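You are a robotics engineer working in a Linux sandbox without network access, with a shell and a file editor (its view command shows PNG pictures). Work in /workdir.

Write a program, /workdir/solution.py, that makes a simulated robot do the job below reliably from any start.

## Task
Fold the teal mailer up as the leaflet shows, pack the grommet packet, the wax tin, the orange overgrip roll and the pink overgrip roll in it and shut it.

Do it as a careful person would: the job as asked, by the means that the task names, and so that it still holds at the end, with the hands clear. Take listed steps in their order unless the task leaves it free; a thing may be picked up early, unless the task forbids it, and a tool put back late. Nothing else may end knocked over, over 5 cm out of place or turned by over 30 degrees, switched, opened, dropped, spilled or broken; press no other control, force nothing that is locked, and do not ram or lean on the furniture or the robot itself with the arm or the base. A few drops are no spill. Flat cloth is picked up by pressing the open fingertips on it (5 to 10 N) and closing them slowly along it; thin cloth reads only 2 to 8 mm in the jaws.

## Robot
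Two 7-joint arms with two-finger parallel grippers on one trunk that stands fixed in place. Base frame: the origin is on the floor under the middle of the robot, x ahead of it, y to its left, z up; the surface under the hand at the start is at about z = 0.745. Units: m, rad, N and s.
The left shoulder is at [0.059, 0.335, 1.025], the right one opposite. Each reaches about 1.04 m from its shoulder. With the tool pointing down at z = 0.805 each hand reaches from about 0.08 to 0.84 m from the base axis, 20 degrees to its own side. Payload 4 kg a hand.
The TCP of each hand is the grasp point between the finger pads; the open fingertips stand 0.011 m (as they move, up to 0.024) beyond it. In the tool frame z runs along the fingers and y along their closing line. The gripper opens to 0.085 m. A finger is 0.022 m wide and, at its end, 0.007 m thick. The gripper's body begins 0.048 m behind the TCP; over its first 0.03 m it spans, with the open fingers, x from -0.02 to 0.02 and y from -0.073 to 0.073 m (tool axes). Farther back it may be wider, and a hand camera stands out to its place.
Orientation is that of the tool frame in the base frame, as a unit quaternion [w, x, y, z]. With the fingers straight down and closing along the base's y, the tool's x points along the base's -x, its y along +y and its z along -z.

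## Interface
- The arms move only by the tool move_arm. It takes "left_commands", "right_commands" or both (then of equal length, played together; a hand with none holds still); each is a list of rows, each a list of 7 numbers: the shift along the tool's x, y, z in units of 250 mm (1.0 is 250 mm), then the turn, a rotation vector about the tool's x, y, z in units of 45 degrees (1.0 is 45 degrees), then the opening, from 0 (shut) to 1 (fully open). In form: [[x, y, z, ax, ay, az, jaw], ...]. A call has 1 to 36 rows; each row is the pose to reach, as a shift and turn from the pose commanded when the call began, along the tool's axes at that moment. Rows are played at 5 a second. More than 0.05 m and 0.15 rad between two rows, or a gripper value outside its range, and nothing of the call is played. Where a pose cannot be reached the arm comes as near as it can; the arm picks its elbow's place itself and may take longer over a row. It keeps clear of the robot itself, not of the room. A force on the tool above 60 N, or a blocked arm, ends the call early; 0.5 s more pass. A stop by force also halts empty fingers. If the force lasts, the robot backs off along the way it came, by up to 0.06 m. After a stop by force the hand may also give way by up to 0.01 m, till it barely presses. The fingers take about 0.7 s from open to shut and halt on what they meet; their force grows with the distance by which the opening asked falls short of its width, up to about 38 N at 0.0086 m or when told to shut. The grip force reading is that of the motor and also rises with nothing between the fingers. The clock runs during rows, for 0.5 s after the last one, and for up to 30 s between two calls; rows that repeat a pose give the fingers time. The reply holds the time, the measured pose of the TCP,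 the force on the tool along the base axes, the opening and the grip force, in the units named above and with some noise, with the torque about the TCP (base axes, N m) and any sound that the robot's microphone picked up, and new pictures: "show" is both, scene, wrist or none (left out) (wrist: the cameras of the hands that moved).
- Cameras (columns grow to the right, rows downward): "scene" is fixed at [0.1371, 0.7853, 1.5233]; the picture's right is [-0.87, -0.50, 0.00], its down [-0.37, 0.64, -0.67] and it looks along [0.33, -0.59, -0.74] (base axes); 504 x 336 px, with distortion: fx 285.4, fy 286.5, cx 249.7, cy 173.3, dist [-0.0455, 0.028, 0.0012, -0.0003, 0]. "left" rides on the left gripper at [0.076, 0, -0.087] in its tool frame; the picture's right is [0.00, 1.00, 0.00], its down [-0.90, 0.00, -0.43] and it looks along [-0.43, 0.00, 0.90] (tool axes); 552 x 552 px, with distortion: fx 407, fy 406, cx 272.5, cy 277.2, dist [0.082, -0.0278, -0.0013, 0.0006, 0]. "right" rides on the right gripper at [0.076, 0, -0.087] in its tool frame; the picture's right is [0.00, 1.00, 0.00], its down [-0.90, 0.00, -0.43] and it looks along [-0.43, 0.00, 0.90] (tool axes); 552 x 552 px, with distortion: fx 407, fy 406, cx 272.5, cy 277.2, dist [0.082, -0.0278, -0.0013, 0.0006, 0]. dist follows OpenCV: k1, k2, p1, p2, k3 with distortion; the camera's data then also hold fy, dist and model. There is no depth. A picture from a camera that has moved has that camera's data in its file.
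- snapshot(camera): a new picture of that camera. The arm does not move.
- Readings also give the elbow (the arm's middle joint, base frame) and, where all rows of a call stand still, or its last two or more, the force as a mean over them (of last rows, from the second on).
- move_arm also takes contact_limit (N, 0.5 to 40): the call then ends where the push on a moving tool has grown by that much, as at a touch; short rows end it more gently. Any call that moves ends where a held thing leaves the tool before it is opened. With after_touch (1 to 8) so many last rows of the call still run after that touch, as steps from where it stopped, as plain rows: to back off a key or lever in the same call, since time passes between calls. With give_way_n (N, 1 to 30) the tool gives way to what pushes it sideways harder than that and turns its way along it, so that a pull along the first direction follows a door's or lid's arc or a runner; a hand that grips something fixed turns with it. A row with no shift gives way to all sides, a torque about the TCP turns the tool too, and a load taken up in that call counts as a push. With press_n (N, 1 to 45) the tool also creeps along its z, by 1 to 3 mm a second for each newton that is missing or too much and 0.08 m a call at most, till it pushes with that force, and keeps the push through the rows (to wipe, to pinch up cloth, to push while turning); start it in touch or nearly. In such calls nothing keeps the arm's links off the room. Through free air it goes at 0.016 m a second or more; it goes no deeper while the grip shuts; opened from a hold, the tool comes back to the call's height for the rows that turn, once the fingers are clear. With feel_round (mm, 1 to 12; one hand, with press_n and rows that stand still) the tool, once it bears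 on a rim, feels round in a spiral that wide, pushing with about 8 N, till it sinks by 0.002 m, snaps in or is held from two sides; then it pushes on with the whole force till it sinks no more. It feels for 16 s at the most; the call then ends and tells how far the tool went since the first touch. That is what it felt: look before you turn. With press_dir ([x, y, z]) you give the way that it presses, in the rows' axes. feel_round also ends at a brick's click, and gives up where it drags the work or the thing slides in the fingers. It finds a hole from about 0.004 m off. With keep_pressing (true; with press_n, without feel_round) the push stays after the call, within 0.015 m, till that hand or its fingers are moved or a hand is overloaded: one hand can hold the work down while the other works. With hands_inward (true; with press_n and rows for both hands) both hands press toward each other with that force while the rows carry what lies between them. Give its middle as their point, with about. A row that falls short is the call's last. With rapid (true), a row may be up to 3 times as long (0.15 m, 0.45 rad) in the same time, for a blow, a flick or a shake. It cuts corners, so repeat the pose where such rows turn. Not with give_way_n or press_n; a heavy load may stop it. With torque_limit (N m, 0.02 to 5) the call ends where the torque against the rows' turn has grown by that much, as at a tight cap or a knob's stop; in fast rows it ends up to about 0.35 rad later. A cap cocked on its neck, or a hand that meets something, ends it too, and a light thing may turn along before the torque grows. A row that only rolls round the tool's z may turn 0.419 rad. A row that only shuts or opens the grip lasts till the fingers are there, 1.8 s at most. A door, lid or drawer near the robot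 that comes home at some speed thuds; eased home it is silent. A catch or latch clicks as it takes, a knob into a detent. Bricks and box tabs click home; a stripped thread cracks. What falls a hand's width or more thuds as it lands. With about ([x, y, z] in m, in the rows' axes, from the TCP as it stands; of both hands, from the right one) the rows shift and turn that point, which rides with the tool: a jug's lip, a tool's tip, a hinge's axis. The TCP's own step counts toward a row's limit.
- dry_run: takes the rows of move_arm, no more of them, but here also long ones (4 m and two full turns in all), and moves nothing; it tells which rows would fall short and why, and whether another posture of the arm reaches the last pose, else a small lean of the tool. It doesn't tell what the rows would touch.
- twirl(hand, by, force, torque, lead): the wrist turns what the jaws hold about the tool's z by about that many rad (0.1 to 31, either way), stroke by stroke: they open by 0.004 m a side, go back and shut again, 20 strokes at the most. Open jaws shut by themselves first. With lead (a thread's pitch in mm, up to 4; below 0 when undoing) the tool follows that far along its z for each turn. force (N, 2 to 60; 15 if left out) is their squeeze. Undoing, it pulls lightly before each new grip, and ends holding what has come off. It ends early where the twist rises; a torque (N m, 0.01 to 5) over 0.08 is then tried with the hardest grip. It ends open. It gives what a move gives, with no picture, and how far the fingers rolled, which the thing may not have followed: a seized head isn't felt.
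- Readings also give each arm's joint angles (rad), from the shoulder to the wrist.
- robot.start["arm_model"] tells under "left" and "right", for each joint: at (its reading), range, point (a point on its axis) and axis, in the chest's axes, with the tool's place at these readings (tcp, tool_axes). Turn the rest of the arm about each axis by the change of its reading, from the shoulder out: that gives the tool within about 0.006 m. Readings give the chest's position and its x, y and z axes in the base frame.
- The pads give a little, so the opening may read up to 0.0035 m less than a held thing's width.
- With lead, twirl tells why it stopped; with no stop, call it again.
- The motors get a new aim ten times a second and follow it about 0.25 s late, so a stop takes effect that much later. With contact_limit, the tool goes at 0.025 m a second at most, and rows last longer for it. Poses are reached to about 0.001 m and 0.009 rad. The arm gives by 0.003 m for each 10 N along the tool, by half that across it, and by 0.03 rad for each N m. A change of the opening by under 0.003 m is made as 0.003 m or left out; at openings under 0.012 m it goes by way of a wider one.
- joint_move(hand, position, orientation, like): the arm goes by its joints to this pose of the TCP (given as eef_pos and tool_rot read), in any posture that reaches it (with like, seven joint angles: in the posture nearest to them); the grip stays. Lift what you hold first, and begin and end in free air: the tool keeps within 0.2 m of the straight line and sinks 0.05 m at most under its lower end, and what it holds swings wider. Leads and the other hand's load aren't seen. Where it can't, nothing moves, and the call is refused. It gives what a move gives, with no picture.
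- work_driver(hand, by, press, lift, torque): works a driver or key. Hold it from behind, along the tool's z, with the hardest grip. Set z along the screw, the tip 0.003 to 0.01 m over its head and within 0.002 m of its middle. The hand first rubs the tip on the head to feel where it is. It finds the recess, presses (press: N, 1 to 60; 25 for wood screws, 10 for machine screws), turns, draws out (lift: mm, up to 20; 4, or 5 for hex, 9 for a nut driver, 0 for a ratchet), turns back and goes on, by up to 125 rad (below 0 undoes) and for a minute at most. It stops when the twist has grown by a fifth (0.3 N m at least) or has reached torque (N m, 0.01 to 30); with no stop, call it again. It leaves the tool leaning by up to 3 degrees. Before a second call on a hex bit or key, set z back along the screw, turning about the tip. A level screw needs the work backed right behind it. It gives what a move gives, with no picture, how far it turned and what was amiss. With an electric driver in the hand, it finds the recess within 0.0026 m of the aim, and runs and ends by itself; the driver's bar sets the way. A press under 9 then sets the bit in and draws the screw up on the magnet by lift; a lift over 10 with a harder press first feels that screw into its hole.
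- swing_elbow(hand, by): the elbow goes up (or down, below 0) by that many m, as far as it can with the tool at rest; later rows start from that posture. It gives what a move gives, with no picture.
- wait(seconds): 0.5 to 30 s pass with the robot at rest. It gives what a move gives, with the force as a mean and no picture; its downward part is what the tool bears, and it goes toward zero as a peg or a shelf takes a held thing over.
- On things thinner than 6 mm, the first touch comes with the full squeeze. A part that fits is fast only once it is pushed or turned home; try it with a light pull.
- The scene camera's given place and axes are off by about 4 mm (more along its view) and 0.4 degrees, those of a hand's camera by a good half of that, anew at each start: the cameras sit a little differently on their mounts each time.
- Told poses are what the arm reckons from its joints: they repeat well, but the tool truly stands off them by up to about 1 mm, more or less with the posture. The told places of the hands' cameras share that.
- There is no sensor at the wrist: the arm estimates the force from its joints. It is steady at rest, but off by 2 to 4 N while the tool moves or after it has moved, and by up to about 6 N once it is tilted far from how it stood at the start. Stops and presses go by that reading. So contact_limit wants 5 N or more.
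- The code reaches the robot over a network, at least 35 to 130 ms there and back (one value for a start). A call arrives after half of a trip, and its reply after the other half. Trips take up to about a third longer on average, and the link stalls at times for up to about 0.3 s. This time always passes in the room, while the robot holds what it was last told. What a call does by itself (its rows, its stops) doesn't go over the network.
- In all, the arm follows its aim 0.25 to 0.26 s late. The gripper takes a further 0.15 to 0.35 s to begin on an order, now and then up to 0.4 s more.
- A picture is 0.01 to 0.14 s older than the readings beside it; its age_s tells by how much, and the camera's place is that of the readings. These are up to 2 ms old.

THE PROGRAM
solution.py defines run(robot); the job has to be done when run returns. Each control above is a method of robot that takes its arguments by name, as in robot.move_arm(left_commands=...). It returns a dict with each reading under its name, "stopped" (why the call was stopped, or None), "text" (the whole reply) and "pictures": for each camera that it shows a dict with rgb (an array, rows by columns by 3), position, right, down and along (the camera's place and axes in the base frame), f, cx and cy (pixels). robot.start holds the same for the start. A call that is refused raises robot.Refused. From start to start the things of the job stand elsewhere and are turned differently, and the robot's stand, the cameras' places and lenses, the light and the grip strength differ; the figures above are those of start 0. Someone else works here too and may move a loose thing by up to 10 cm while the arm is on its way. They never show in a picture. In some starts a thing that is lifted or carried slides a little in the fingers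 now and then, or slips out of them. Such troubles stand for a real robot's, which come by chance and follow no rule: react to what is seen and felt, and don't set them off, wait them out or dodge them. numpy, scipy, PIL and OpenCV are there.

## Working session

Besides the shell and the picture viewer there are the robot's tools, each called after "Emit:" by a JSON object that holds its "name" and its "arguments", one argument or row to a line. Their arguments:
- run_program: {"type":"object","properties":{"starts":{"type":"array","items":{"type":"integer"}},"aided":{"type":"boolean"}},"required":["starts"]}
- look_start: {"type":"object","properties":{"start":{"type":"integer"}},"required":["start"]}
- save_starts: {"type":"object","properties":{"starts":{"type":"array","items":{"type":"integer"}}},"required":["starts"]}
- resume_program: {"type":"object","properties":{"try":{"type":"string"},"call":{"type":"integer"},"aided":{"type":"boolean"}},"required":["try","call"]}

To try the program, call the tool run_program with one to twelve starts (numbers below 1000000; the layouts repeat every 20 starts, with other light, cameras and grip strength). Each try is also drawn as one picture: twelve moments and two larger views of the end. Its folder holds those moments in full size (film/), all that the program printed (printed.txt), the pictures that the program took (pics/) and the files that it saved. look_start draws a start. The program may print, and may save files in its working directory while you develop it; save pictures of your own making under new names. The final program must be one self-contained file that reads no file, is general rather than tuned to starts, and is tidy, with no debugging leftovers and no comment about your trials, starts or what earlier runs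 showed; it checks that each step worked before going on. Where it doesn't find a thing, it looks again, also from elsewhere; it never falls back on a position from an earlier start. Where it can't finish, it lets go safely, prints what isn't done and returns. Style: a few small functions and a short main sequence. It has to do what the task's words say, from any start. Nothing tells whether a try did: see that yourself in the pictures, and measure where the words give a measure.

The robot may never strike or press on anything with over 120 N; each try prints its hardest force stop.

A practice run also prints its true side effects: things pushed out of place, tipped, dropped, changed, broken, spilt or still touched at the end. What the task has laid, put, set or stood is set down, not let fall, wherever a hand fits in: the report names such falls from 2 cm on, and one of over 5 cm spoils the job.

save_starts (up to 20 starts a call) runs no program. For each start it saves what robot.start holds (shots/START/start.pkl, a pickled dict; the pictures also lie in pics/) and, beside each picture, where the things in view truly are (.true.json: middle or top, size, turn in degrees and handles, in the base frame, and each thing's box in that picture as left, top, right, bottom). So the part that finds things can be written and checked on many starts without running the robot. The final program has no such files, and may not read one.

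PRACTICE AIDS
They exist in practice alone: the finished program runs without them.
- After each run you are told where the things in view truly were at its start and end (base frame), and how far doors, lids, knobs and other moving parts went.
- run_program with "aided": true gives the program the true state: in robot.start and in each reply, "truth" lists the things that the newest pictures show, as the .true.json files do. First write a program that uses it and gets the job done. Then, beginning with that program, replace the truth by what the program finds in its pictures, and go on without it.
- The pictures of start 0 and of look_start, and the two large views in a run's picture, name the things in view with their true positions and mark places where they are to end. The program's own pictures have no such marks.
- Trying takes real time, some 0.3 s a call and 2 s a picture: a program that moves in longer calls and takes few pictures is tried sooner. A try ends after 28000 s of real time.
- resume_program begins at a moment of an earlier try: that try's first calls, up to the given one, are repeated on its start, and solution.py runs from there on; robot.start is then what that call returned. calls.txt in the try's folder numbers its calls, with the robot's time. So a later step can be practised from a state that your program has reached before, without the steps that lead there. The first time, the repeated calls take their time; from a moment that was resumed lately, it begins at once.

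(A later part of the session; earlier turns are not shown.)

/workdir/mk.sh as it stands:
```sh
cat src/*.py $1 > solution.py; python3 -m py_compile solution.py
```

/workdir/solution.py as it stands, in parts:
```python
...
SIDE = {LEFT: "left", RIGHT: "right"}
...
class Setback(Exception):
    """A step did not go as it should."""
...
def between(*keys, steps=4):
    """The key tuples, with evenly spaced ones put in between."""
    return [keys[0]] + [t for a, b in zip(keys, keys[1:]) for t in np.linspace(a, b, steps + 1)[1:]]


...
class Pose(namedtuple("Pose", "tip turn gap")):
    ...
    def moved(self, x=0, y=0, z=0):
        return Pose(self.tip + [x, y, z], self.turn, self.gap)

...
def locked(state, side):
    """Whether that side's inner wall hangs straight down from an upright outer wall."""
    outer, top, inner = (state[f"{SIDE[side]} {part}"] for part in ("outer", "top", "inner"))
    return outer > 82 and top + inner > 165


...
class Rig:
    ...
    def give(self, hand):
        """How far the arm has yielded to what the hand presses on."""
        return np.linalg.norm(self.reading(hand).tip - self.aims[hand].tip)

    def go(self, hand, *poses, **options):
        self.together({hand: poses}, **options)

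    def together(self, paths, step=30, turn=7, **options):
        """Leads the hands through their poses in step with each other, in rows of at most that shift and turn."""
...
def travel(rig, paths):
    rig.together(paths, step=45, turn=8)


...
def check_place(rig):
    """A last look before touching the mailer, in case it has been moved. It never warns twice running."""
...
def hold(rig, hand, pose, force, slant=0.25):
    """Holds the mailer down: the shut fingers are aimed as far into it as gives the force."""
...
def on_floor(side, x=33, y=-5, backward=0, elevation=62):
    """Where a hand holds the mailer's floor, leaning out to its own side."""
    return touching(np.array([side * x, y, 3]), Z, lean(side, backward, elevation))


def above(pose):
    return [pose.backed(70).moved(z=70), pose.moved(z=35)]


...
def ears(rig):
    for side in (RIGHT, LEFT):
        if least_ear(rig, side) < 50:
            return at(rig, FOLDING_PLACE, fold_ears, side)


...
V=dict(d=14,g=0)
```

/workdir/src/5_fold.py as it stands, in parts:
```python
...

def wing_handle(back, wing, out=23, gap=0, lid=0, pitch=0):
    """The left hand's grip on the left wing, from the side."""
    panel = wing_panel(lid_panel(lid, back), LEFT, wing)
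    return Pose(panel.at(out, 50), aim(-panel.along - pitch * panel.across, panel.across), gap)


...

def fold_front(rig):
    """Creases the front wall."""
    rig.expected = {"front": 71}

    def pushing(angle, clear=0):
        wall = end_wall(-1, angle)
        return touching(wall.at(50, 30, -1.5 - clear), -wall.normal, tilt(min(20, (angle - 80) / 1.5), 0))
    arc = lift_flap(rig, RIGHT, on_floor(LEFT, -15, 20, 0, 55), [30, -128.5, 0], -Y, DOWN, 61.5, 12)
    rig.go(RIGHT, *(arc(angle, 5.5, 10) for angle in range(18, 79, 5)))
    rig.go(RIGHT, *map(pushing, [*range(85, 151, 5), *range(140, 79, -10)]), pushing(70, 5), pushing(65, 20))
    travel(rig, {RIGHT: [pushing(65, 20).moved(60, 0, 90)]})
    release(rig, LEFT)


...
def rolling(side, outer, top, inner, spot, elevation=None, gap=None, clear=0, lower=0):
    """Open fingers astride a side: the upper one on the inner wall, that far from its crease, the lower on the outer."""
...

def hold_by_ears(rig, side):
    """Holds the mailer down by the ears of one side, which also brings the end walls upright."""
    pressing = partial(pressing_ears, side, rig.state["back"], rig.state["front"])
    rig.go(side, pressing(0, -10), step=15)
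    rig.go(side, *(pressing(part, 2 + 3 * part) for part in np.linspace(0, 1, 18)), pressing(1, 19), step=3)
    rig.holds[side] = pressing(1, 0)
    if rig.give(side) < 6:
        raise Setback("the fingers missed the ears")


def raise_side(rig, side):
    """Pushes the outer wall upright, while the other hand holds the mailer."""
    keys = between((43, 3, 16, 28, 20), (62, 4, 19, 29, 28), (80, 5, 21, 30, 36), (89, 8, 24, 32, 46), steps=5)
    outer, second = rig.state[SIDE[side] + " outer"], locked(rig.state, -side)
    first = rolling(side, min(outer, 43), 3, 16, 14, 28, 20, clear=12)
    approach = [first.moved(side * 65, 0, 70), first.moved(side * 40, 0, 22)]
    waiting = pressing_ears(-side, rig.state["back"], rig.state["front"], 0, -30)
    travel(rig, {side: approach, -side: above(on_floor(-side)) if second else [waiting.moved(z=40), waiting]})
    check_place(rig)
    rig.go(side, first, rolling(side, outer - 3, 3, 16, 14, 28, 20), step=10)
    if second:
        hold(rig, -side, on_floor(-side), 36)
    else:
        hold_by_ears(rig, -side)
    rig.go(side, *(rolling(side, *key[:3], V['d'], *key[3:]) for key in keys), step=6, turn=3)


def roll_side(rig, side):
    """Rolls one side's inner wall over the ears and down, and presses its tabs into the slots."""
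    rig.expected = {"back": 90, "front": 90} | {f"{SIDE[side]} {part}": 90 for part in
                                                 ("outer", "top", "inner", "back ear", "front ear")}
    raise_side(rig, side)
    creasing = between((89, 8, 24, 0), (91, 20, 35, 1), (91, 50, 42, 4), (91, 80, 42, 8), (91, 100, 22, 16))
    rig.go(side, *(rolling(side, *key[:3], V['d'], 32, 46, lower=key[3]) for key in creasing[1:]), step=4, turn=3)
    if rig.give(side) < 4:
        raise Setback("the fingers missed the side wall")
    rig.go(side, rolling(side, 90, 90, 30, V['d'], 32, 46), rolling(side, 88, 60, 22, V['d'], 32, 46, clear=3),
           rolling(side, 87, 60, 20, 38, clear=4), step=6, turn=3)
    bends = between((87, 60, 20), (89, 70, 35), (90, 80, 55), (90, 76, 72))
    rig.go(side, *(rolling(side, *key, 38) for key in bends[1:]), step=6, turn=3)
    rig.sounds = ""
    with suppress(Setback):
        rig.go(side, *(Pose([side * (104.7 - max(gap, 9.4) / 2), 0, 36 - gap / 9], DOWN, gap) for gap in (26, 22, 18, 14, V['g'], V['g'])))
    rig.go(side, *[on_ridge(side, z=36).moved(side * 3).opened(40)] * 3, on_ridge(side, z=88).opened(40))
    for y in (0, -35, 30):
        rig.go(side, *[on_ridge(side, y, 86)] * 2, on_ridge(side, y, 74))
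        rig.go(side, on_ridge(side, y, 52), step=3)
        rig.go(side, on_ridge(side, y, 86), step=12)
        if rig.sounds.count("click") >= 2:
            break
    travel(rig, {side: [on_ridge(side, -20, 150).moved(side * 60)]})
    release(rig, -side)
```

```bash
cd /workdir && cat runs/036*/log.txt | cut -c1-250 | tail -48
```

```text
#5  R[67.5  0.2 38.3] d[0.1 0.2 0.3] a0.3 F[ 1. -1. -0.] hold[-3. -5. 28.] 
   TRUE ([0.46, 0.204, 0.746], -93.0, 0) B=89.8 F=90.9 lI=86.3 lO=90.4 lT=94.1 lW=4.5 lfe=90.0 rbe=146.3 rfe=149.1
#6  R[150.3   0.3 100.4] d[0.3 0.3 0.4] a0.1 F[-1. -1.  0.] hold[-3. -5. 28.] 
   TRUE ([0.46, 0.204, 0.746], -93.0, 0) L=-0.6 lI=86.2 lO=90.4 lT=94.1 lW=4.5 lfe=90.0 rbe=79.4 rfe=79.9
#7 release L[-96.7  -0.  125.7] d[ 0.3 -0.  -0.3] a0.3 F[ 1.  0. -2.] 
#8  R[230.3 -60.  190.1] d[0.3 0.  0.1] a0.3 F[ 0. -1. -0.] 
#9 snap scene
   TRUE ([0.46, 0.203, 0.746], -93.0, 0) B=89.8 F=90.9 L=-0.6 lI=86.3 lO=89.6 lT=93.0 lW=4.5 lfe=89.6
#10  L[-29.6  -6.2  44.8] d[ 0.4 -0.2 -0.2] a0.2 F[ 1. -3. -1.] 
#11 near L[-29.1  -6.3   9.5] d[ 0.9 -0.3 -0.6] a0.2 F[-0. -1. -2.] 
#12 hold 9 L[-30.2  -5.2   7.4] d[0.8 0.8 8.1] a0.3 F[-1. -5. 17.] 
#13 hold 21 L[-30.2  -5.2   7.1] d[ 2.2  0.8 19.3] a0.5 F[ -2. -10.  45.] 
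#14  R[251.4  -0.9  30.7] d[ 0.4 -0.9  0.7] a0.1 F[ 0. -1.  1.] hold[ -1. -10.  45.] 
#15  R[251.3   0.1   5.3] d[0.3 0.1 0.3] a0.2 F[-0. -1.  0.] hold[ -2. -10.  45.] 
#16 table R[251.7   0.3   0.5] d[0.7 0.3 3.5] a0.0 F[ 2. -4.  9.] hold[ -1. -10.  45.] 
#17  R[250.9   0.3   0.5] d[0.9 0.3 0.3] a0.0 F[ 1. -1.  3.] hold[ -1. -10.  45.] 
#18 preload R[244.8   0.2   0.7] d[5.8 0.2 0.5] a0.5 F[ 8. -3.  5.] hold[ -2. -10.  45.] 
#19  R[222.1   0.7  47.3] d[3.  0.7 0.5] a0.2 F[ 4. -1.  2.] hold[ -2. -10.  45.] 
   TRUE ([0.46, 0.204, 0.746], -93.0, 0) B=89.8 F=90.8 lI=86.3 lO=89.6 lT=93.0 lfe=89.6 rI=36.9 rT=15.4 rbe=79.4 rfe=79.8
#20  R[256.4   0.8   8.7] d[0.3 0.8 0.2] a0.2 F[-0. -0. -0.] hold[ -2. -10.  45.] 
#21  R[113.4   0.  112.9] d[0.1 0.  0.9] a0.2 F[ 1. -1.  2.] hold[-2. -9. 45.] 
#22  R[ 86.1   0.4 107.5] d[0.3 0.4 0.3] a0.2 F[-0. -0.  2.] hold[-2. -9. 45.] 
   TRUE ([0.461, 0.204, 0.746], -93.0, 0) B=87.5 F=87.9 lI=86.3 lO=89.6 lT=93.0 lfe=89.6 rI=34.7 rO=84.8 rT=14.3 rbe=89.1 rfe=89.1
#23  R[240.1  -0.2  90.7] d[ 0.1 -0.2  0.7] a0.2 F[-1. -1.  0.] hold[-2. -9. 45.] 
   TRUE ([0.461, 0.204, 0.746], -93.0, 0) B=87.5 F=87.9 lI=86.4 lO=89.6 lT=93.0 lW=4.4 lfe=89.6 rI=18.9 rO=39.2 rT=5.4
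#24  R[183.4  -0.1  43.7] d[ 0.  -0.1  0.4] a0.3 F[-1. -2. -2.] hold[-2. -9. 46.] 
#25  R[109.6   0.4  64.7] d[-0.2  0.4  0.1] a0.2 F[ 0. -2.  0.] hold[-2. -9. 45.] 
   TRUE ([0.461, 0.203, 0.746], -93.0, 0) F=87.9 lI=86.4 lO=89.6 lT=93.0 lfe=89.6 rI=21.2 rO=89.6 rT=7.4 rbe=89.6 rfe=89.6
#26  R[91.2  0.8 33. ] d[-4.   0.8 11.5] a1.5 F[-1. -3. 16.] hold[-2. -9. 44.] 
   TRUE ([0.461, 0.203, 0.746], -93.0, 0) F=88.0 lI=86.4 lO=89.6 lT=93.0 lfe=89.6 rI=23.5 rO=90.4 rT=99.1 rbe=90.0 rfe=90.0
#27  R[86.4  0.3 58.1] d[ 0.3  0.3 -0.5] a0.1 F[ 1. -3. -2.] hold[-2. -9. 45.] 
   TRUE ([0.461, 0.203, 0.746], -93.0, 0) F=88.0 lI=86.4 lO=89.6 lT=93.0 lfe=89.6 rI=20.5 rO=82.9 rT=58.7 rbe=88.9 rfe=88.9
#28  R[83.7  0.2 46.2] d[0.7 0.2 0.9] a0.3 F[ 1. -2.  0.] hold[-2. -9. 45.] 
   TRUE ([0.461, 0.203, 0.746], -93.0, 0) F=88.0 lI=86.4 lO=89.6 lT=93.0 lfe=89.6 rI=24.7 rO=88.2 rT=77.6 rbe=89.4 rfe=89.4
   w 51.5 0.4
#29  R[86.8 -0.1 37. ] d[ 0.1 -0.1  1.3] a0.1 F[ 0. -1.  2.] hold[-2. -9. 44.] 
   TRUE ([0.461, 0.203, 0.746], -93.0, 0) B=87.6 F=88.0 lI=86.4 lO=89.6 lT=93.0 lfe=89.6 rI=33.3 rO=90.4 rT=99.0 rbe=90.0 rfe=90.0
   w 34.9 1.1
#30  R[93.7  0.5 31.9] d[1.4 0.5 0.2] a0.2 F[ 1. -1.  3.] hold[-2. -9. 45.] 
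   TRUE ([0.461, 0.203, 0.746], -93.0, 0) B=87.6 F=88.0 lI=86.4 lO=89.6 lT=93.0 lfe=89.6 rI=59.2 rO=89.8 rT=98.8 rbe=89.6 rfe=89.6
   w 22.1 2.7
#31  R[94.8  0.4 31.7] d[-2.   0.4  1.2] a3.0 F[1. 0. 3.] hold[-1. -8. 44.] 
   TRUE ([0.461, 0.203, 0.746], -93.0, 0) B=87.6 F=88.0 lI=86.4 lO=89.6 lT=93.0 lfe=89.6 rI=63.3 rO=90.4 rT=96.6 rbe=90.1 rfe=90.2
   w 22.7 35.6
#32  R[97.5  0.2 34.7] d[-2.5  0.2  4.8] a3.2 F[ 4. -1.  9.] hold[-1. -7. 44.] 
   TRUE ([0.461, 0.203, 0.746], -93.0, 0) B=87.6 F=88.0 lI=86.4 lO=89.6 lT=93.0 lfe=89.6 rI=65.7 rO=90.5 rT=94.7 rbe=92.6 rfe=92.7
   w 28.5 36.0
#33  R[100.   -0.6  27.9] d[ 0.  -0.6 -1.1] a0.3 F[ 0. -1.  1.] hold[-2. -2.  1.] stopped in row 5 (right hand): the held thing left the tool; the commanded pose is now the measured one 
```

```bash
cd /workdir && python3 - <<'EOF'
import re
p='src/5_fold.py'; s=open(p).read()
old=open('runs/048_start0/solution.py').read()
a=old.index('def wing_handle'); b=old.index('def fold_front')
s=s[:s.index('def wing_handle')]+old[a:b]+s[s.index('def fold_front'):]
a=s.index('def hold_by_ears'); b=s.index('def roll_side')
s=s[:a]+'''def raise_side(rig, side):
    """Pushes the outer wall upright. For the first side, the other hand brings the end walls up with it by their ears."""
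    keys = between((43, 3, 16, 28, 20, 0), (62, 4, 19, 29, 28, 0.25), (80, 5, 21, 30, 36, 0.6), (89, 8, 24, 32, 46, 1), steps=5)
    path = [rolling(side, *key[:3], V['d'], *key[3:5]) for key in keys]
    first = rolling(side, min(rig.state[SIDE[side] + " outer"], 43), 3, 16, 14, 28, 20, clear=12)
    approach = [first.moved(side * 65, 0, 70), first.moved(side * 40, 0, 22)]
    if locked(rig.state, -side):
        travel(rig, {side: approach, -side: above(on_floor(-side))})
        check_place(rig)
        hold(rig, -side, on_floor(-side), 36)
        rig.go(side, first, *path, step=6, turn=3)
    else:
        pressing = partial(pressing_ears, -side, rig.state["back"], rig.state["front"])
        travel(rig, {side: approach, -side: [pressing(0, -70), pressing(0, -30)]})
        check_place(rig)
        rig.together({side: [first], -side: [pressing(0, -10)]}, step=15)
        rig.together({side: path, -side: [pressing(key[5], 1 + 3 * key[5]) for key in keys]}, step=6, turn=3)
        rig.go(-side, pressing(1, 19), step=3)
        rig.holds[-side] = pressing(1, 0)
        if rig.give(-side) < 6:
            raise Setback("the fingers missed the ears")


'''+s[b:]
open(p,'w').write(s)
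EOF
sh mk.sh; echo "V=dict(d=14,g=0)" >> solution.py; python3 fake.py c sides 0 | tail -12
```

```text
The mailer is folded, packed and shut.
layout 0 (0.356, 0.292, -71.0) 75 calls 650 rows
   look lj7 0.09@562, maxy -0.83@562
   stand_side-1 maxy -0.87@787
   roll_side-1 lj6 0.18@841, lj7 0.04@841, maxy -0.85@841, gap r link-rW 6.80@861
   stand_side1 gap l link-L 8.00@780
   roll_side1 hands 21.80@852, gap l link-L 8.00@841
```

```bash
cd /workdir && sh mk.sh dev.py && cat >> solution.py <<'EOF'
VARIANTS = {356: dict(d=14, g=0), 459: dict(d=10, g=0), 416: dict(d=14, g=10), 366: dict(d=10, g=10)}
SHOW = {'raise_side', 'roll_side', 'fold_lid', 'shut_lid'}
EOF
```

```text
(no output)
```

Emit:
{"name": "run_program", "arguments": {
  "starts": [0,7,10,17],
  "aided": true
}}

```text
start 0: the program ran to its end; ended at 453 s after 261 calls; force stops 2, the hardest at 66 N; side effects: none; picture: runs/049_start0/film.png
truly, at the start (base frame, m): teal mailer middle [0.356, 0.292, 0.746], turned -71.0 degrees; grommet packet middle [0.403, -0.127, 0.765], turned -50.0 degrees; teal mailer inside top [0.36, 0.293, 0.748], turned -71.0 degrees; wax tin middle [0.453, -0.195, 0.764], turned -54.0 degrees; orange overgrip roll middle [0.322, -0.187, 0.767], turned -54.0 degrees; pink overgrip roll middle [0.372, -0.254, 0.767], turned -34.0 degrees; order board middle [0.389, -0.19, 0.749], turned -54.0 degrees; teal mailer right outer wall middle [0.4, 0.164, 0.746], turned to 0.0 degrees (shut 90.0, open 0.0); teal mailer right wall top middle [0.411, 0.131, 0.746], turned to 0.0 degrees (shut 90.0, open 0.0); teal mailer right back ear middle [0.49, 0.2, 0.746], turned to 0.0 degrees (shut 90.0, open 0.0); teal mailer right inner wall middle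 [0.422, 0.098, 0.746], turned to 0.0 degrees (shut 90.0, open 0.0); teal mailer right front ear middle [0.307, 0.137, 0.746], turned to -0.0 degrees (shut 90.0, open 0.0); teal mailer back wall middle [0.449, 0.323, 0.746], turned to -0.0 degrees (shut 90.0, open 0.0); teal mailer right lid wing middle [0.579, 0.246, 0.746], turned to 0.0 degrees (shut 90.0, open 0.0); teal mailer front wall middle [0.264, 0.26, 0.746], turned to 0.0 degrees (shut 90.0, open 0.0); teal mailer lid middle [0.54, 0.355, 0.746], turned to 0.0 degrees (shut 90.0, open 0.0)
truly, at the end (base frame, m): teal mailer middle [0.472, 0.317, 0.746], turned -74.0 degrees; grommet packet middle [0.403, -0.127, 0.765], turned -50.0 degrees; teal mailer inside top [0.476, 0.318, 0.748], turned -74.0 degrees; wax tin middle [0.453, -0.195, 0.764], turned -54.0 degrees; orange overgrip roll middle [0.322, -0.187, 0.767], turned -54.0 degrees; pink overgrip roll middle [0.372, -0.254, 0.767], turned -34.0 degrees; teal mailer left inner wall middle [0.439, 0.435, 0.824], turned to 49.7 degrees (shut 90.0, open 0.0); teal mailer left wall top middle [0.433, 0.456, 0.799], turned to 34.8 degrees (shut 90.0, open 0.0); teal mailer right front ear middle [0.451, 0.195, 0.785], turned to 64.9 degrees (shut 90.0, open 0.0); teal mailer left lid wing middle [0.567, 0.464, 0.859], turned to -3.4 degrees (shut 90.0, open 0.0); teal mailer left front ear middle [0.395, 0.405, 0.786], turned to 79.4 degrees (shut 90.0, open 0.0); teal mailer right lid wing middle [0.629, 0.241, 0.859], turned to -1.4 degrees (shut 90.0, open 0.0); teal mailer tuck flap middle [0.641, 0.364, 0.939], turned to 0.1 degrees (shut 90.0, open 0.0); teal mailer left outer wall middle [0.439, 0.436, 0.771], turned to 50.3 degrees (shut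 90.0, open 0.0); teal mailer left back ear middle [0.497, 0.432, 0.787], turned to 82.2 degrees (shut 90.0, open 0.0); teal mailer right back ear middle [0.554, 0.23, 0.787], turned to 77.5 degrees (shut 90.0, open 0.0)
truly, parts that move: teal mailer right outer wall turns from 90 (shut) to 0 (open) degrees: 0 at the start, 0 to 1 on the way, 0.1 at the end; teal mailer right wall top turns from 90 (shut) to 0 (open) degrees: 0 at the start, 0 to 0 on the way, 0 at the end; teal mailer right back ear turns from 90 (shut) to 0 (open) degrees: 0 at the start, -1.2 to 153.7 on the way, 77.5 at the end; teal mailer right inner wall turns from 90 (shut) to 0 (open) degrees: 0 at the start, 0 to 0 on the way, -0 at the end; teal mailer right front ear turns from 90 (shut) to 0 (open) degrees: -0 at the start, -0.9 to 153 on the way, 64.9 at the end; teal mailer back wall turns from 90 (shut) to 0 (open) degrees: -0 at the start, -0.1 to 95.8 on the way, 92 at the end; teal mailer right lid wing turns from 90 (shut) to 0 (open) degrees: 0 at the start, -1.9 to 0.3 on the way, -1.4 at the end; teal mailer front wall turns from 90 (shut) to 0 (open) degrees: 0 at the start, 0 to 86.6 on the way, 67.8 at the end
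Setback in 'roll_side': stopped in row 6 (left hand): the held thing left the tool; the commanded pose is now the measured one.
Setback in 'roll_side': stopped in row 4 (left hand): the force on the tool passed its limit at 66 N (the readings are from after the stop); the commanded pose is now the measured one.

start 7: the program ran to its end; ended at 569 s after 311 calls; force stops 0; side effects: none; picture: runs/049_start7/film.png
truly, at the start (base frame, m): teal mailer middle [0.459, 0.258, 0.746], turned -84.0 degrees; grommet packet middle [0.373, -0.117, 0.765], turned 87.0 degrees; teal mailer inside top [0.463, 0.258, 0.748], turned -84.0 degrees; wax tin middle [0.384, -0.034, 0.764], turned 83.0 degrees; orange overgrip roll middle [0.472, -0.13, 0.767], turned 83.0 degrees; pink overgrip roll middle [0.483, -0.046, 0.767], turned 103.0 degrees; teal mailer left outer wall middle [0.446, 0.392, 0.746], turned to 0.0 degrees (shut 90.0, open 0.0); teal mailer left back ear middle [0.543, 0.396, 0.746], turned to 0.0 degrees (shut 90.0, open 0.0); teal mailer left wall top middle [0.443, 0.427, 0.746], turned to 0.0 degrees (shut 90.0, open 0.0); teal mailer back wall middle [0.557, 0.267, 0.746], turned to -0.0 degrees (shut 90.0, open 0.0); teal mailer left inner wall middle [0.439, 0.461, 0.746], turned to 0.0 degrees (shut 90.0, open 0.0); teal mailer left front ear middle [0.35, 0.377, 0.746], turned to -0.0 degrees (shut 90.0, open 0.0); teal mailer left lid wing middle [0.643, 0.392, 0.746], turned to 0.0 degrees (shut 90.0, open 0.0); teal mailer front wall middle [0.362, 0.248, 0.746], turned to 0.0 degrees (shut 90.0, open 0.0); teal mailer lid middle [0.653, 0.277, 0.746], turned to 0.0 degrees (shut 90.0, open 0.0); order board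 middle [0.426, -0.082, 0.749], turned 83.0 degrees
truly, at the end (base frame, m): teal mailer middle [0.466, 0.319, 0.746], turned -84.0 degrees; teal mailer inside top [0.47, 0.319, 0.748], turned -84.0 degrees; pink overgrip roll middle [0.483, -0.046, 0.767], turned 103.0 degrees; teal mailer left inner wall middle [0.454, 0.435, 0.814], turned to 67.9 degrees (shut 90.0, open 0.0); teal mailer right lid wing middle [0.605, 0.217, 0.86], turned to -1.5 degrees (shut 90.0, open 0.0); teal mailer left wall top middle [0.451, 0.463, 0.798], turned to 38.8 degrees (shut 90.0, open 0.0); teal mailer right front ear middle [0.426, 0.206, 0.785], turned to 73.3 degrees (shut 90.0, open 0.0); teal mailer left lid wing middle [0.582, 0.447, 0.86], turned to -3.1 degrees (shut 90.0, open 0.0); teal mailer left front ear middle [0.405, 0.418, 0.786], turned to 80.1 degrees (shut 90.0, open 0.0); teal mailer tuck flap middle [0.636, 0.336, 0.941], turned to 0.1 degrees (shut 90.0, open 0.0); teal mailer right back ear middle [0.531, 0.218, 0.787], turned to 76.4 degrees (shut 90.0, open 0.0); teal mailer left outer wall middle [0.454, 0.442, 0.77], turned to 49.0 degrees (shut 90.0, open 0.0); teal mailer left back ear middle [0.509, 0.428, 0.787], turned to 81.7 degrees (shut 90.0, open 0.0); teal mailer lid middle [0.592, 0.331, 0.859], turned to -1.2 degrees (shut 90.0, open 0.0); teal mailer front wall middle [0.388, 0.311, 0.776], turned to 68.2 degrees (shut 90.0, open 0.0); teal mailer right outer wall middle [0.479, 0.184, 0.747], turned to 0.8 degrees (shut 90.0, open 0.0)
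truly, parts that move: teal mailer left outer wall turns from 90 (shut) to 0 (open) degrees: 0 at the start, 0 to 94.1 on the way, 49 at the end; teal mailer left back ear turns from 90 (shut) to 0 (open) degrees: 0 at the start, -1.2 to 155.1 on the way, 81.7 at the end; teal mailer left wall top turns from 90 (shut) to 0 (open) degrees: 0 at the start, -0.6 to 78.9 on the way, 38.8 at the end; teal mailer back wall turns from 90 (shut) to 0 (open) degrees: -0 at the start, -0.1 to 95.8 on the way, 91.9 at the end; teal mailer left inner wall turns from 90 (shut) to 0 (open) degrees: 0 at the start, 0 to 123.6 on the way, 67.9 at the end; teal mailer left front ear turns from 90 (shut) to 0 (open) degrees: -0 at the start, -1 to 157.7 on the way, 80.1 at the end; teal mailer left lid wing turns from 90 (shut) to 0 (open) degrees: 0 at the start, -4.4 to 79.2 on the way, -3.1 at the end; teal mailer front wall turns from 90 (shut) to 0 (open) degrees: 0 at the start, 0 to 92 on the way, 68.2 at the end
Not done: side walls, packing, shutting (the step 'roll_side' does not work).

start 10: the program ran to its end; ended at 424 s after 228 calls; force stops 0; side effects: none; picture: runs/049_start10/film.png
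truly, at the start (base frame, m): teal mailer middle [0.416, 0.162, 0.746], turned -86.0 degrees; grommet packet middle [0.487, -0.274, 0.765], turned -113.0 degrees; teal mailer inside top [0.42, 0.162, 0.748], turned -86.0 degrees; wax tin middle [0.449, -0.349, 0.764], turned -117.0 degrees; orange overgrip roll middle [0.397, -0.229, 0.767], turned -117.0 degrees; pink overgrip roll middle [0.36, -0.304, 0.767], turned -97.0 degrees; teal mailer right back ear middle [0.52, 0.038, 0.746], turned to 0.0 degrees (shut 90.0, open 0.0); teal mailer back wall middle [0.514, 0.168, 0.746], turned to -0.0 degrees (shut 90.0, open 0.0); teal mailer right lid wing middle [0.619, 0.058, 0.746], turned to 0.0 degrees (shut 90.0, open 0.0); order board middle [0.425, -0.29, 0.749], turned -117.0 degrees; teal mailer lid middle [0.61, 0.174, 0.746], turned to 0.0 degrees (shut 90.0, open 0.0); teal mailer right outer wall middle [0.424, 0.027, 0.746], turned to 0.0 degrees (shut 90.0, open 0.0); teal mailer right wall top middle [0.426, -0.008, 0.746], turned to 0.0 degrees (shut 90.0, open 0.0); red scrap tray middle [0.541, -0.525, 0.759], turned -90.0 degrees; teal mailer right inner wall middle [0.428, -0.042, 0.746], turned to 0.0 degrees (shut 90.0, open 0.0); teal mailer tuck flap middle [0.702, 0.179, 0.746], turned to -0.0 degrees (shut 90.0, open 0.0)
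truly, at the end (base frame, m): teal mailer middle [0.464, 0.279, 0.746], turned -77.0 degrees; grommet packet middle [0.487, -0.274, 0.765], turned -113.0 degrees; teal mailer inside top [0.468, 0.28, 0.748], turned -77.0 degrees; wax tin middle [0.449, -0.349, 0.764], turned -117.0 degrees; orange overgrip roll middle [0.397, -0.229, 0.767], turned -117.0 degrees; pink overgrip roll middle [0.36, -0.304, 0.767], turned -97.0 degrees; teal mailer left inner wall middle [0.434, 0.41, 0.816], turned to 40.1 degrees (shut 90.0, open 0.0); teal mailer right front ear middle [0.436, 0.155, 0.785], turned to 61.4 degrees (shut 90.0, open 0.0); teal mailer left wall top middle [0.429, 0.429, 0.788], turned to 50.8 degrees (shut 90.0, open 0.0); teal mailer left front ear middle [0.389, 0.37, 0.786], turned to 78.9 degrees (shut 90.0, open 0.0); teal mailer left lid wing middle [0.569, 0.422, 0.857], turned to 4.8 degrees (shut 90.0, open 0.0); teal mailer right lid wing middle [0.623, 0.197, 0.856], turned to -1.4 degrees (shut 90.0, open 0.0); teal mailer tuck flap middle [0.643, 0.32, 0.933], turned to 0.1 degrees (shut 90.0, open 0.0); teal mailer front wall middle [0.386, 0.261, 0.775], turned to 65.1 degrees (shut 90.0, open 0.0); teal mailer lid middle [0.595, 0.309, 0.855], turned to 0.3 degrees (shut 90.0, open 0.0); teal mailer right back ear middle [0.548, 0.182, 0.786], turned to 62.2 degrees (shut 90.0, open 0.0)
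truly, parts that move: teal mailer right back ear turns from 90 (shut) to 0 (open) degrees: 0 at the start, -1.3 to 154.7 on the way, 62.2 at the end; teal mailer back wall turns from 90 (shut) to 0 (open) degrees: -0 at the start, -0.1 to 94.7 on the way, 57.6 at the end; teal mailer right lid wing turns from 90 (shut) to 0 (open) degrees: 0 at the start, -2.8 to 0.3 on the way, -1.4 at the end; teal mailer lid turns from 90 (shut) to 0 (open) degrees: 0 at the start, -4.7 to 7 on the way, 0.3 at the end; teal mailer right outer wall turns from 90 (shut) to 0 (open) degrees: 0 at the start, 0 to 1.2 on the way, 0.1 at the end; teal mailer right wall top turns from 90 (shut) to 0 (open) degrees: 0 at the start, 0 to 0 on the way, -0 at the end; teal mailer right inner wall turns from 90 (shut) to 0 (open) degrees: 0 at the start, 0 to 0 on the way, -0 at the end; teal mailer tuck flap turns from 90 (shut) to 0 (open) degrees: -0 at the start, -0 to 0.2 on the way, 0.1 at the end
Setback in 'roll_side': stopped in row 5 (left hand): the held thing left the tool; the commanded pose is now the measured one.
Setback in 'roll_side': the fingers missed the ears.

start 17: the program ran to its end; ended at 147 s after 99 calls; force stops 0; side effects: none; picture: runs/049_start17/film.png
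truly, at the start (base frame, m): teal mailer middle [0.366, 0.119, 0.746], turned -108.0 degrees; grommet packet middle [0.534, -0.302, 0.765], turned -154.0 degrees; teal mailer inside top [0.37, 0.118, 0.748], turned -108.0 degrees; wax tin middle [0.456, -0.333, 0.764], turned -158.0 degrees; orange overgrip roll middle [0.497, -0.209, 0.767], turned -158.0 degrees; pink overgrip roll middle [0.419, -0.24, 0.767], turned -138.0 degrees; teal mailer back wall middle [0.459, 0.088, 0.746], turned to -0.0 degrees (shut 90.0, open 0.0); teal mailer lid middle [0.551, 0.059, 0.746], turned to 0.0 degrees (shut 90.0, open 0.0); teal mailer left back ear middle [0.498, 0.212, 0.746], turned to 0.0 degrees (shut 90.0, open 0.0); teal mailer right back ear middle [0.418, -0.035, 0.746], turned to 0.0 degrees (shut 90.0, open 0.0); order board middle [0.477, -0.273, 0.749], turned -158.0 degrees; teal mailer left lid wing middle [0.588, 0.168, 0.746], turned to 0.0 degrees (shut 90.0, open 0.0); teal mailer right lid wing middle [0.517, -0.052, 0.746], turned to 0.0 degrees (shut 90.0, open 0.0); teal mailer left outer wall middle [0.408, 0.247, 0.746], turned to 0.0 degrees (shut 90.0, open 0.0); teal mailer right outer wall middle [0.324, -0.01, 0.746], turned to 0.0 degrees (shut 90.0, open 0.0); teal mailer front wall middle [0.273, 0.149, 0.746], turned to 0.0 degrees (shut 90.0, open 0.0)
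truly, at the end (base frame, m): teal mailer middle [0.366, 0.058, 0.746], turned -100.0 degrees; grommet packet middle [0.534, -0.302, 0.765], turned -154.0 degrees; teal mailer inside top [0.37, 0.058, 0.748], turned -100.0 degrees; wax tin middle [0.456, -0.333, 0.764], turned -158.0 degrees; orange overgrip roll middle [0.497, -0.209, 0.767], turned -158.0 degrees; pink overgrip roll middle [0.419, -0.24, 0.767], turned -138.0 degrees; teal mailer right lid wing middle [0.486, -0.08, 0.852], turned to 0.3 degrees (shut 90.0, open 0.0); teal mailer left lid wing middle [0.524, 0.148, 0.853], turned to 5.0 degrees (shut 90.0, open 0.0); teal mailer tuck flap middle [0.558, 0.025, 0.926], turned to 0.2 degrees (shut 90.0, open 0.0); teal mailer lid middle [0.505, 0.034, 0.85], turned to 0.4 degrees (shut 90.0, open 0.0); teal mailer right front ear middle [0.249, -0.053, 0.747], turned to 0.7 degrees (shut 90.0, open 0.0); teal mailer right outer wall middle [0.343, -0.075, 0.747], turned to 0.0 degrees (shut 90.0, open 0.0); teal mailer left front ear middle [0.293, 0.203, 0.747], turned to 1.1 degrees (shut 90.0, open 0.0); teal mailer right wall top middle [0.337, -0.109, 0.747], turned to 0.1 degrees (shut 90.0, open 0.0); teal mailer right back ear middle [0.428, -0.084, 0.771], turned to -1.3 degrees (shut 90.0, open 0.0); teal mailer left outer wall middle [0.389, 0.191, 0.747], turned to 0.0 degrees (shut 90.0, open 0.0)
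truly, parts that move: teal mailer back wall turns from 90 (shut) to 0 (open) degrees: -0 at the start, -0.1 to 94.3 on the way, 54.1 at the end; teal mailer lid turns from 90 (shut) to 0 (open) degrees: 0 at the start, 0 to 7.2 on the way, 0.4 at the end; teal mailer left back ear turns from 90 (shut) to 0 (open) degrees: 0 at the start, -1.3 to 0.1 on the way, -1.3 at the end; teal mailer right back ear turns from 90 (shut) to 0 (open) degrees: 0 at the start, -1.3 to 0.1 on the way, -1.3 at the end; teal mailer left lid wing turns from 90 (shut) to 0 (open) degrees: 0 at the start, 0 to 79.3 on the way, 5 at the end; teal mailer right lid wing turns from 90 (shut) to 0 (open) degrees: 0 at the start, 0 to 0.4 on the way, 0.3 at the end; teal mailer left outer wall turns from 90 (shut) to 0 (open) degrees: 0 at the start, 0 to 0.6 on the way, 0 at the end; teal mailer right outer wall turns from 90 (shut) to 0 (open) degrees: 0 at the start, 0 to 0 on the way, 0 at the end
Setback in 'drag': the fingers missed the card.
Setback in 'drag': the fingers missed the card.
```

```bash
cd /workdir; W=300 ./lg 049 'raise_side|roll_side|^==look' | grep -vE "^==look #(4|6|7|9|1[0-6])[0-9]? " | sed -e 's/TRUE x=[0-9]* y=[0-9]* yaw=-[0-9]*/T/' | awk '/^---/{n=0} {n++; if(n<20) print}'
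```

```text
--- 049_start0
==look #186 t=312 cpu=0.4 T B=55 F=62 lbe=82 lfe=79 lW=6 rbe=77 rfe=78 | ERR x+0.7 y-0.5 yaw+0.6
==look #213 t=365 cpu=0.4 T B=55 F=62 lbe=82 lfe=79 lW=6 lO=44 lI=21 rbe=77 rfe=78 | ERR x+0.7 y-1.0 yaw-0.3 lT+2.9
#214 raise_side:827 L[-224 0 64] d[-0.7 0.3 -0.4] g20 F[1 0 -1] q[-1.527, 1.843, -1.794, 1.29, 0.799, 1.723, 3.07] R[109 5 100] d[-0.2 0.5 -0.4] g78 F[0 0 -1] T B=55 F=62 lbe=82 lfe=79 lW=6 lO=44 lI=21 rbe=77 rfe=78
#218 raise_side:829 L[-184 0 43] d[0 0 0.2] g20 F[0 1 -1] q[-1.529, 1.899, -1.773, 1.41, 0.843, 1.627, 3.014] R[109 5 80] d[0.3 0.2 -0.4] g78 F[-1 -1 -1] T B=55 F=62 lbe=82 lfe=79 lW=6 lO=44 lI=21 rbe=77 rfe=78
#219 raise_side:830 L[-111 0 65] d[-0.8 0.2 0.3] g47 F[-1 -1 0] R[109 3 52] d[0.3 2.5 5] g17 F[1 2 6] T B=55 F=62 lbe=82 lfe=90 lW=6 lO=90 lT=3 lI=22 rbe=77 rfe=77
#220 raise_side:831 R[109 5 44] d[-0.4 5.1 12.1] g17 F[2 1 15] T B=55 F=62 lbe=82 lfe=90 lW=-4 lO=90 lT=3 lI=22 rbe=78 rfe=78 rW=-2
#221 roll_side:843 L[-94 1 33] d[1.2 1.1 11.9] g49 F[4 0 24] Rhold F[2 2 15] T B=55 F=62 lbe=82 lfe=90 lW=-4 lO=89 lT=98 lI=29 rbe=78 rfe=78 rW=-2
#222 roll_side:846 L[-86 0 60] d[-0.6 0.1 0.6] g62 F[-3 0 0] Rhold F[3 0 15] T tilt=1 B=55 F=62 lbe=82 lfe=89 lW=-4 lO=82 lT=56 lI=26 rbe=78 rfe=78 rW=-2 rO=1
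#223 roll_side:849 L[-90 1 34] d[-0.5 0.5 1.2] g29 F[-1 0 1] Rhold F[2 1 15] T B=55 F=62 lbe=82 lfe=90 lW=-4 lO=90 lT=96 lI=47 rbe=78 rfe=78 rW=-2 rO=1
#224 roll_side:852 L[-98 1 37] d[2.3 0.5 0.6] g18 F[5 0 -2] Rhold F[2 1 15] T tilt=1 B=55 F=62 lbe=82 lfe=90 lW=-4 lO=89 lT=89 lI=76 rbe=78 rfe=77 rW=-2 rO=1
#225 roll_side:853 L[-98 1 88] d[-0.6 0.7 0.3] g40 F[0 1 0] Rhold F[2 1 14] T tilt=1 B=55 F=62 lbe=82 lfe=86 lW=-4 lO=49 lT=54 lI=38 rbe=77 rfe=76 rW=-2 rO=1
#226 roll_side:855 L[-101 0 77] d[-3.7 -0.1 2.9] g12 F[-6 -1 6] Rhold F[2 1 14] T B=55 F=62 lbe=82 lfe=86 lW=-4 lO=44 lT=76 lI=28 rbe=76 rfe=76 rW=-2 rO=1
#227 roll_side:856 L[-97 -1 68] d[-0.2 -0.5 16.4] g0 F[0 -1 1] stopped in row 6 (left hand): the held thing left the tool; the commanded pose is now the measured one T B=55 F=62 lbe=82 lfe=84 lW=-4 lO=39 lT=72 lI=50 rbe=76 rfe=75 rW=-2 rO=1
==look #238 t=411 cpu=1.9 T B=55 F=62 lbe=82 lfe=80 lW=-4 lO=47 lT=54 lI=38 rbe=75 rfe=74 rW=-2 rO=1 | ERR x+0.8 y-1.1 yaw+0.6 B+5.4 F+7.3 lW+10.0 lO+2.6 lT-28.6 lI+26.2 rbe+4.2 rfe+6.1 rW+3.1
#239 raise_side:827 L[-223 1 65] d[0.1 0.8 0] g18 F[1 -2 1] q[-1.497, 1.92, -1.941, 1.295, 0.899, 1.798, 2.988] R[110 5 98] d[0.6 -0 0.1] g66 F[-1 -1 0] T B=55 F=62 lbe=82 lfe=80 lW=-4 lO=47 lT=54 lI=38 rbe=75 rfe=74 rW=-2 rO=1
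#243 raise_side:829 L[-183 1 44] d[0.4 0.5 0.4] g18 F[0 -2 -1] R[109 5 78] d[0.4 -0 -0.3] g66 F[0 1 0] T B=55 F=62 lbe=82 lfe=80 lW=-4 lO=47 lT=54 lI=38 rbe=75 rfe=74 rW=-2 rO=1
#244 raise_side:830 L[-110 0 65] d[-0.4 -0.3 0.5] g44 F[0 0 0] R[110 3 53] d[0.8 2.9 6.1] g16 F[1 1 7] T B=55 F=62 lbe=82 lfe=83 lW=-4 lO=68 lT=54 lI=38 rbe=75 rfe=73 rW=-1
#245 raise_side:831 R[109 3 41] d[-0.5 2.9 9.3] g18 F[2 -1 11] T B=55 F=62 lbe=82 lfe=80 lW=-3 lO=66 lT=54 lI=38 rbe=76 rfe=72 rW=-1
--- 049_start10
#168 raise_side:827 L[-224 0 65] d[-0.4 -0.2 -0] g18 F[2 -1 4] q[-1.539, 1.848, -1.801, 1.312, 0.805, 1.719, 3.06] R[109 5 101] d[0 -0.2 0.9] g79 F[0 0 0] T B=54 F=63 lbe=81 lfe=79 lW=5 lO=43 lT=4 lI=18 rbe=78 rfe=79
#172 raise_side:829 L[-184 0 44] d[-0.3 -0 0.3] g18 F[1 0 5] q[-1.541, 1.894, -1.763, 1.426, 0.838, 1.616, 3.014] R[109 5 81] d[-0.3 -0.3 0.3] g79 F[1 -1 1] T B=54 F=63 lbe=81 lfe=79 lW=5 lO=43 lT=4 lI=18 rbe=78 rfe=79
#173 raise_side:830 L[-111 0 65] d[-0.7 0 0.6] g44 F[-1 -1 4] R[109 2 52] d[-0 2.2 5.7] g13 F[1 2 7] T B=54 F=63 lbe=81 lfe=89 lW=5 lO=88 lT=7 lI=19 rbe=78 rfe=78
#174 raise_side:831 R[108 5 45] d[-1.5 4.8 12.9] g15 F[1 1 15] T B=54 F=63 lbe=81 lfe=89 lW=-3 lO=88 lT=7 lI=19 rbe=80 rfe=80 rW=-1
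#175 roll_side:843 L[-95 0 35] d[0.2 0.5 13.2] g50 F[2 0 31] Rhold F[1 2 15] T B=54 F=63 lbe=81 lfe=90 lW=-4 lO=89 lT=98 lI=28 rbe=80 rfe=79 rW=-1
#176 roll_side:846 L[-86 0 60] d[-0.6 -0.2 0.7] g62 F[-1 -1 2] Rhold F[3 1 15] T B=54 F=63 lbe=81 lfe=89 lW=-4 lO=81 lT=57 lI=24 rbe=79 rfe=79 rW=-1
#177 roll_side:849 L[-89 0 35] d[0.3 0.3 1.5] g29 F[-2 2 3] Rhold F[2 1 15] T B=54 F=63 lbe=81 lfe=89 lW=-4 lO=88 lT=87 lI=59 rbe=79 rfe=79 rW=-1
#178 roll_side:852 L[-96 0 35] d[3.5 -0.3 0.3] g17 F[7 2 1] Rhold F[1 2 16] T B=54 F=63 lbe=81 lfe=90 lW=-4 lO=89 lT=85 lI=81 rbe=79 rfe=79 rW=-1 rO=1
#179 roll_side:853 L[-97 0 89] d[0.4 -0.3 0.5] g40 F[-1 1 0] Rhold F[2 1 15] T tilt=1 B=54 F=63 lbe=81 lfe=85 lW=-4 lO=49 lT=52 lI=42 rbe=78 rfe=78 rW=-1 rO=1
#180 roll_side:855 L[-101 0 77] d[-4 0.4 3] g11 F[-8 0 10] Rhold F[2 1 15] T B=54 F=63 lbe=81 lfe=84 lW=-4 lO=42 lT=75 lI=28 rbe=77 rfe=77 rW=-2 rO=1
#181 roll_side:856 L[-102 0 62] d[-4.7 0.3 9.5] g12 F[-10 -4 26] Rhold F[2 1 15] T B=54 F=63 lbe=81 lfe=83 lW=-4 lO=34 lT=92 lI=30 rbe=77 rfe=77 rW=-2 rO=1
#182 roll_side:857 L[-99 0 88] d[-2 0.2 1.9] g7 F[-4 1 4] Rhold F[2 0 15] T B=54 F=63 lbe=81 lfe=85 lW=-4 lO=48 lT=63 lI=30 rbe=77 rfe=77 rW=-2 rO=1
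#183 roll_side:855 L[-99 -30 77] d[-2.3 4.6 3.3] g8 F[-4 7 6] Rhold F[1 -1 14] T B=54 F=63 lbe=81 lfe=84 lW=-4 lO=38 lT=71 lI=36 rbe=80 rfe=81 rW=-3
#184 roll_side:856 L[-103 -31 58] d[-5.5 3.8 6] g8 F[-10 3 16] Rhold F[1 -1 13] T B=54 F=63 lbe=81 lfe=84 lW=-4 lO=23 lT=91 lI=37 rbe=80 rfe=81 rW=-3
#185 roll_side:857 L[-98 -31 87] d[-0.5 3.8 1.1] g8 F[-5 7 2] Rhold F[1 -1 14] T B=54 F=63 lbe=81 lfe=86 lW=-4 lO=43 lT=60 lI=36 rbe=81 rfe=82 rW=-3
#186 roll_side:855 L[-96 30 83] d[0.6 0.2 9] g0 F[0 1 2] stopped in row 5 (left hand): the held thing left the tool; the commanded pose is now the measured one T B=54 F=63 L=-5 lbe=81 lfe=80 lW=-4 lO=40 lT=52 lI=42 rbe=72 rfe=72 rW=-2
==look #197 t=374 cpu=1.7 T B=54 F=65 L=-1 lbe=81 lfe=79 lW=-4 lO=39 lT=50 lI=40 rbe=62 rfe=61 rW=-2 | ERR x-0.2 y+2.4 yaw-0.6 B+5.3 lW+9.9 lO+13.5 lI-15.8 rbe+18.1 rfe+19.0
==look #210 t=394 cpu=1.6 T B=60 F=65 L=-1 lbe=81 lfe=79 lW=5 lO=39 lT=50 lI=40 rbe=62 rfe=61 rW=-1 | ERR x+0.4 y+2.2 yaw+0.4 lO+12.9 lI-15.9 rbe+18.0 rfe+18.8
--- 049_start17
==look #80 t=121 cpu=1.8 T B=57 lbe=-1 lfe=1 lW=6 rbe=-1 rfe=1 | ERR x+0.6 y-0.4 yaw-0.2 lW+21.5
--- 049_start7
#167 raise_side:827 L[-223 0 65] d[0.1 0.2 -0.2] g20 F[0 -2 1] q[-1.555, 1.836, -1.773, 1.335, 0.787, 1.691, 3.058] R[109 6 101] d[0.2 0.2 0.2] g80 F[2 3 -2] T B=54 F=62 lbe=81 lfe=80 lW=6 lO=44 lI=20 rbe=77 rfe=81
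#171 raise_side:829 L[-183 0 43] d[0.6 -0.3 0] g20 F[-1 -2 0] q[-1.557, 1.883, -1.735, 1.447, 0.822, 1.588, 3.016] R[109 5 80] d[0 -0.4 -0.3] g80 F[-1 0 1] T B=54 F=62 lbe=81 lfe=80 lW=6 lO=44 lI=20 rbe=77 rfe=81
#172 raise_side:830 L[-112 0 62] d[-0.3 -0.2 0.9] g47 F[-2 -2 0] R[109 1 50] d[0.2 1 3.8] g14 F[0 2 5] T tilt=1 B=54 F=62 lbe=81 lfe=90 lW=6 lO=90 lT=3 lI=22 rbe=77 rfe=81 rO=1
#173 raise_side:831 R[108 4 44] d[-0.6 3.7 12.1] g17 F[4 0 13] T tilt=1 B=54 F=62 lbe=81 lfe=90 lW=-4 lO=90 lT=3 lI=22 rbe=78 rfe=81 rW=-1
#174 roll_side:843 L[-98 1 38] d[0.6 0.8 14.4] g52 F[1 -3 29] Rhold F[1 1 16] T B=54 F=62 lbe=81 lfe=90 lW=-4 lO=90 lT=69 lI=55 rbe=79 rfe=82 rW=-1
#175 roll_side:846 L[-86 0 60] d[0.3 -0.3 0.9] g63 F[0 -1 -1] Rhold F[3 0 13] T B=54 F=62 lbe=81 lfe=90 lW=-4 lO=88 lT=43 lI=30 rbe=79 rfe=82 rW=-1
#176 roll_side:849 L[-90 0 34] d[-0.5 0.4 1.1] g30 F[-2 0 2] Rhold F[3 0 14] T B=54 F=62 lbe=81 lfe=90 lW=-4 lO=90 lT=68 lI=77 rbe=79 rfe=82 rW=-1
#177 roll_side:852 L[-100 0 35] d[0.1 0.1 -0.6] g9 F[1 -2 -1] Rhold F[2 0 15] T tilt=1 B=54 F=62 lbe=81 lfe=90 lW=-4 lO=90 lT=68 lI=112 rbe=79 rfe=82 rW=-1 rO=1
#178 roll_side:853 L[-97 0 89] d[-0.1 0.1 1.1] g40 F[-1 -1 -1] Rhold F[2 1 15] T B=54 F=62 lbe=81 lfe=89 lW=-4 lO=85 lT=52 lI=80 rbe=79 rfe=82 rW=-1 rO=1
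#179 roll_side:855 L[-97 0 74] d[0.1 -0.4 -0.4] g0 F[1 1 1] Rhold F[2 1 15] T B=54 F=62 lbe=81 lfe=89 lW=-4 lO=85 lT=52 lI=78 rbe=79 rfe=82 rW=-1 rO=1
#180 roll_side:856 L[-97 0 64] d[-0.3 -0 12.5] g0 F[-1 -5 27] Rhold F[2 2 14] T B=54 F=62 lbe=81 lfe=89 lW=-4 lO=67 lT=46 lI=71 rbe=78 rfe=81 rW=-1 rO=1
#181 roll_side:857 L[-97 0 87] d[-0.3 -0.5 0.6] g0 F[1 0 -2] Rhold F[3 1 14] T B=54 F=62 lbe=81 lfe=88 lW=-4 lO=52 lT=39 lI=61 rbe=78 rfe=81 rW=-1 rO=1
#182 roll_side:855 L[-97 -36 75] d[0.4 -0.7 0.8] g0 F[1 1 0] Rhold F[3 1 14] T B=54 F=62 lbe=81 lfe=88 lW=-4 lO=50 lT=43 lI=69 rbe=78 rfe=81 rW=-1 rO=1
#183 roll_side:856 L[-97 -35 66] d[0.1 -0.4 13.6] g0 F[-3 -5 32] Rhold F[2 1 14] T B=54 F=62 lbe=81 lfe=88 lW=-4 lO=48 lT=43 lI=78 rbe=78 rfe=81 rW=-1 rO=1
#184 roll_side:857 L[-97 -35 87] d[0 -0.2 0.6] g0 F[1 0 -1] Rhold F[3 1 15] T B=54 F=62 lbe=81 lfe=88 lW=-4 lO=49 lT=40 lI=62 rbe=78 rfe=81 rW=-1
#185 roll_side:855 L[-97 30 75] d[-0.3 -0.1 0.6] g0 F[3 -1 1] Rhold F[1 1 14] T B=54 F=62 lbe=81 lfe=88 lW=-4 lO=50 lT=43 lI=70 rbe=77 rfe=80 rW=-1
#186 roll_side:856 L[-97 30 65] d[0.3 -0.4 13.5] g0 F[-2 -9 30] Rhold F[0 2 14] T B=54 F=62 lbe=81 lfe=88 lW=-4 lO=49 lT=44 lI=77 rbe=77 rfe=80 rW=-1
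#187 roll_side:857 L[-98 30 86] d[-0.6 -0.4 0.5] g0 F[2 -2 -1] Rhold F[1 1 13] T tilt=1 B=54 F=62 lbe=81 lfe=88 lW=-4 lO=49 lT=40 lI=63 rbe=77 rfe=80 rW=-1 rO=1
```

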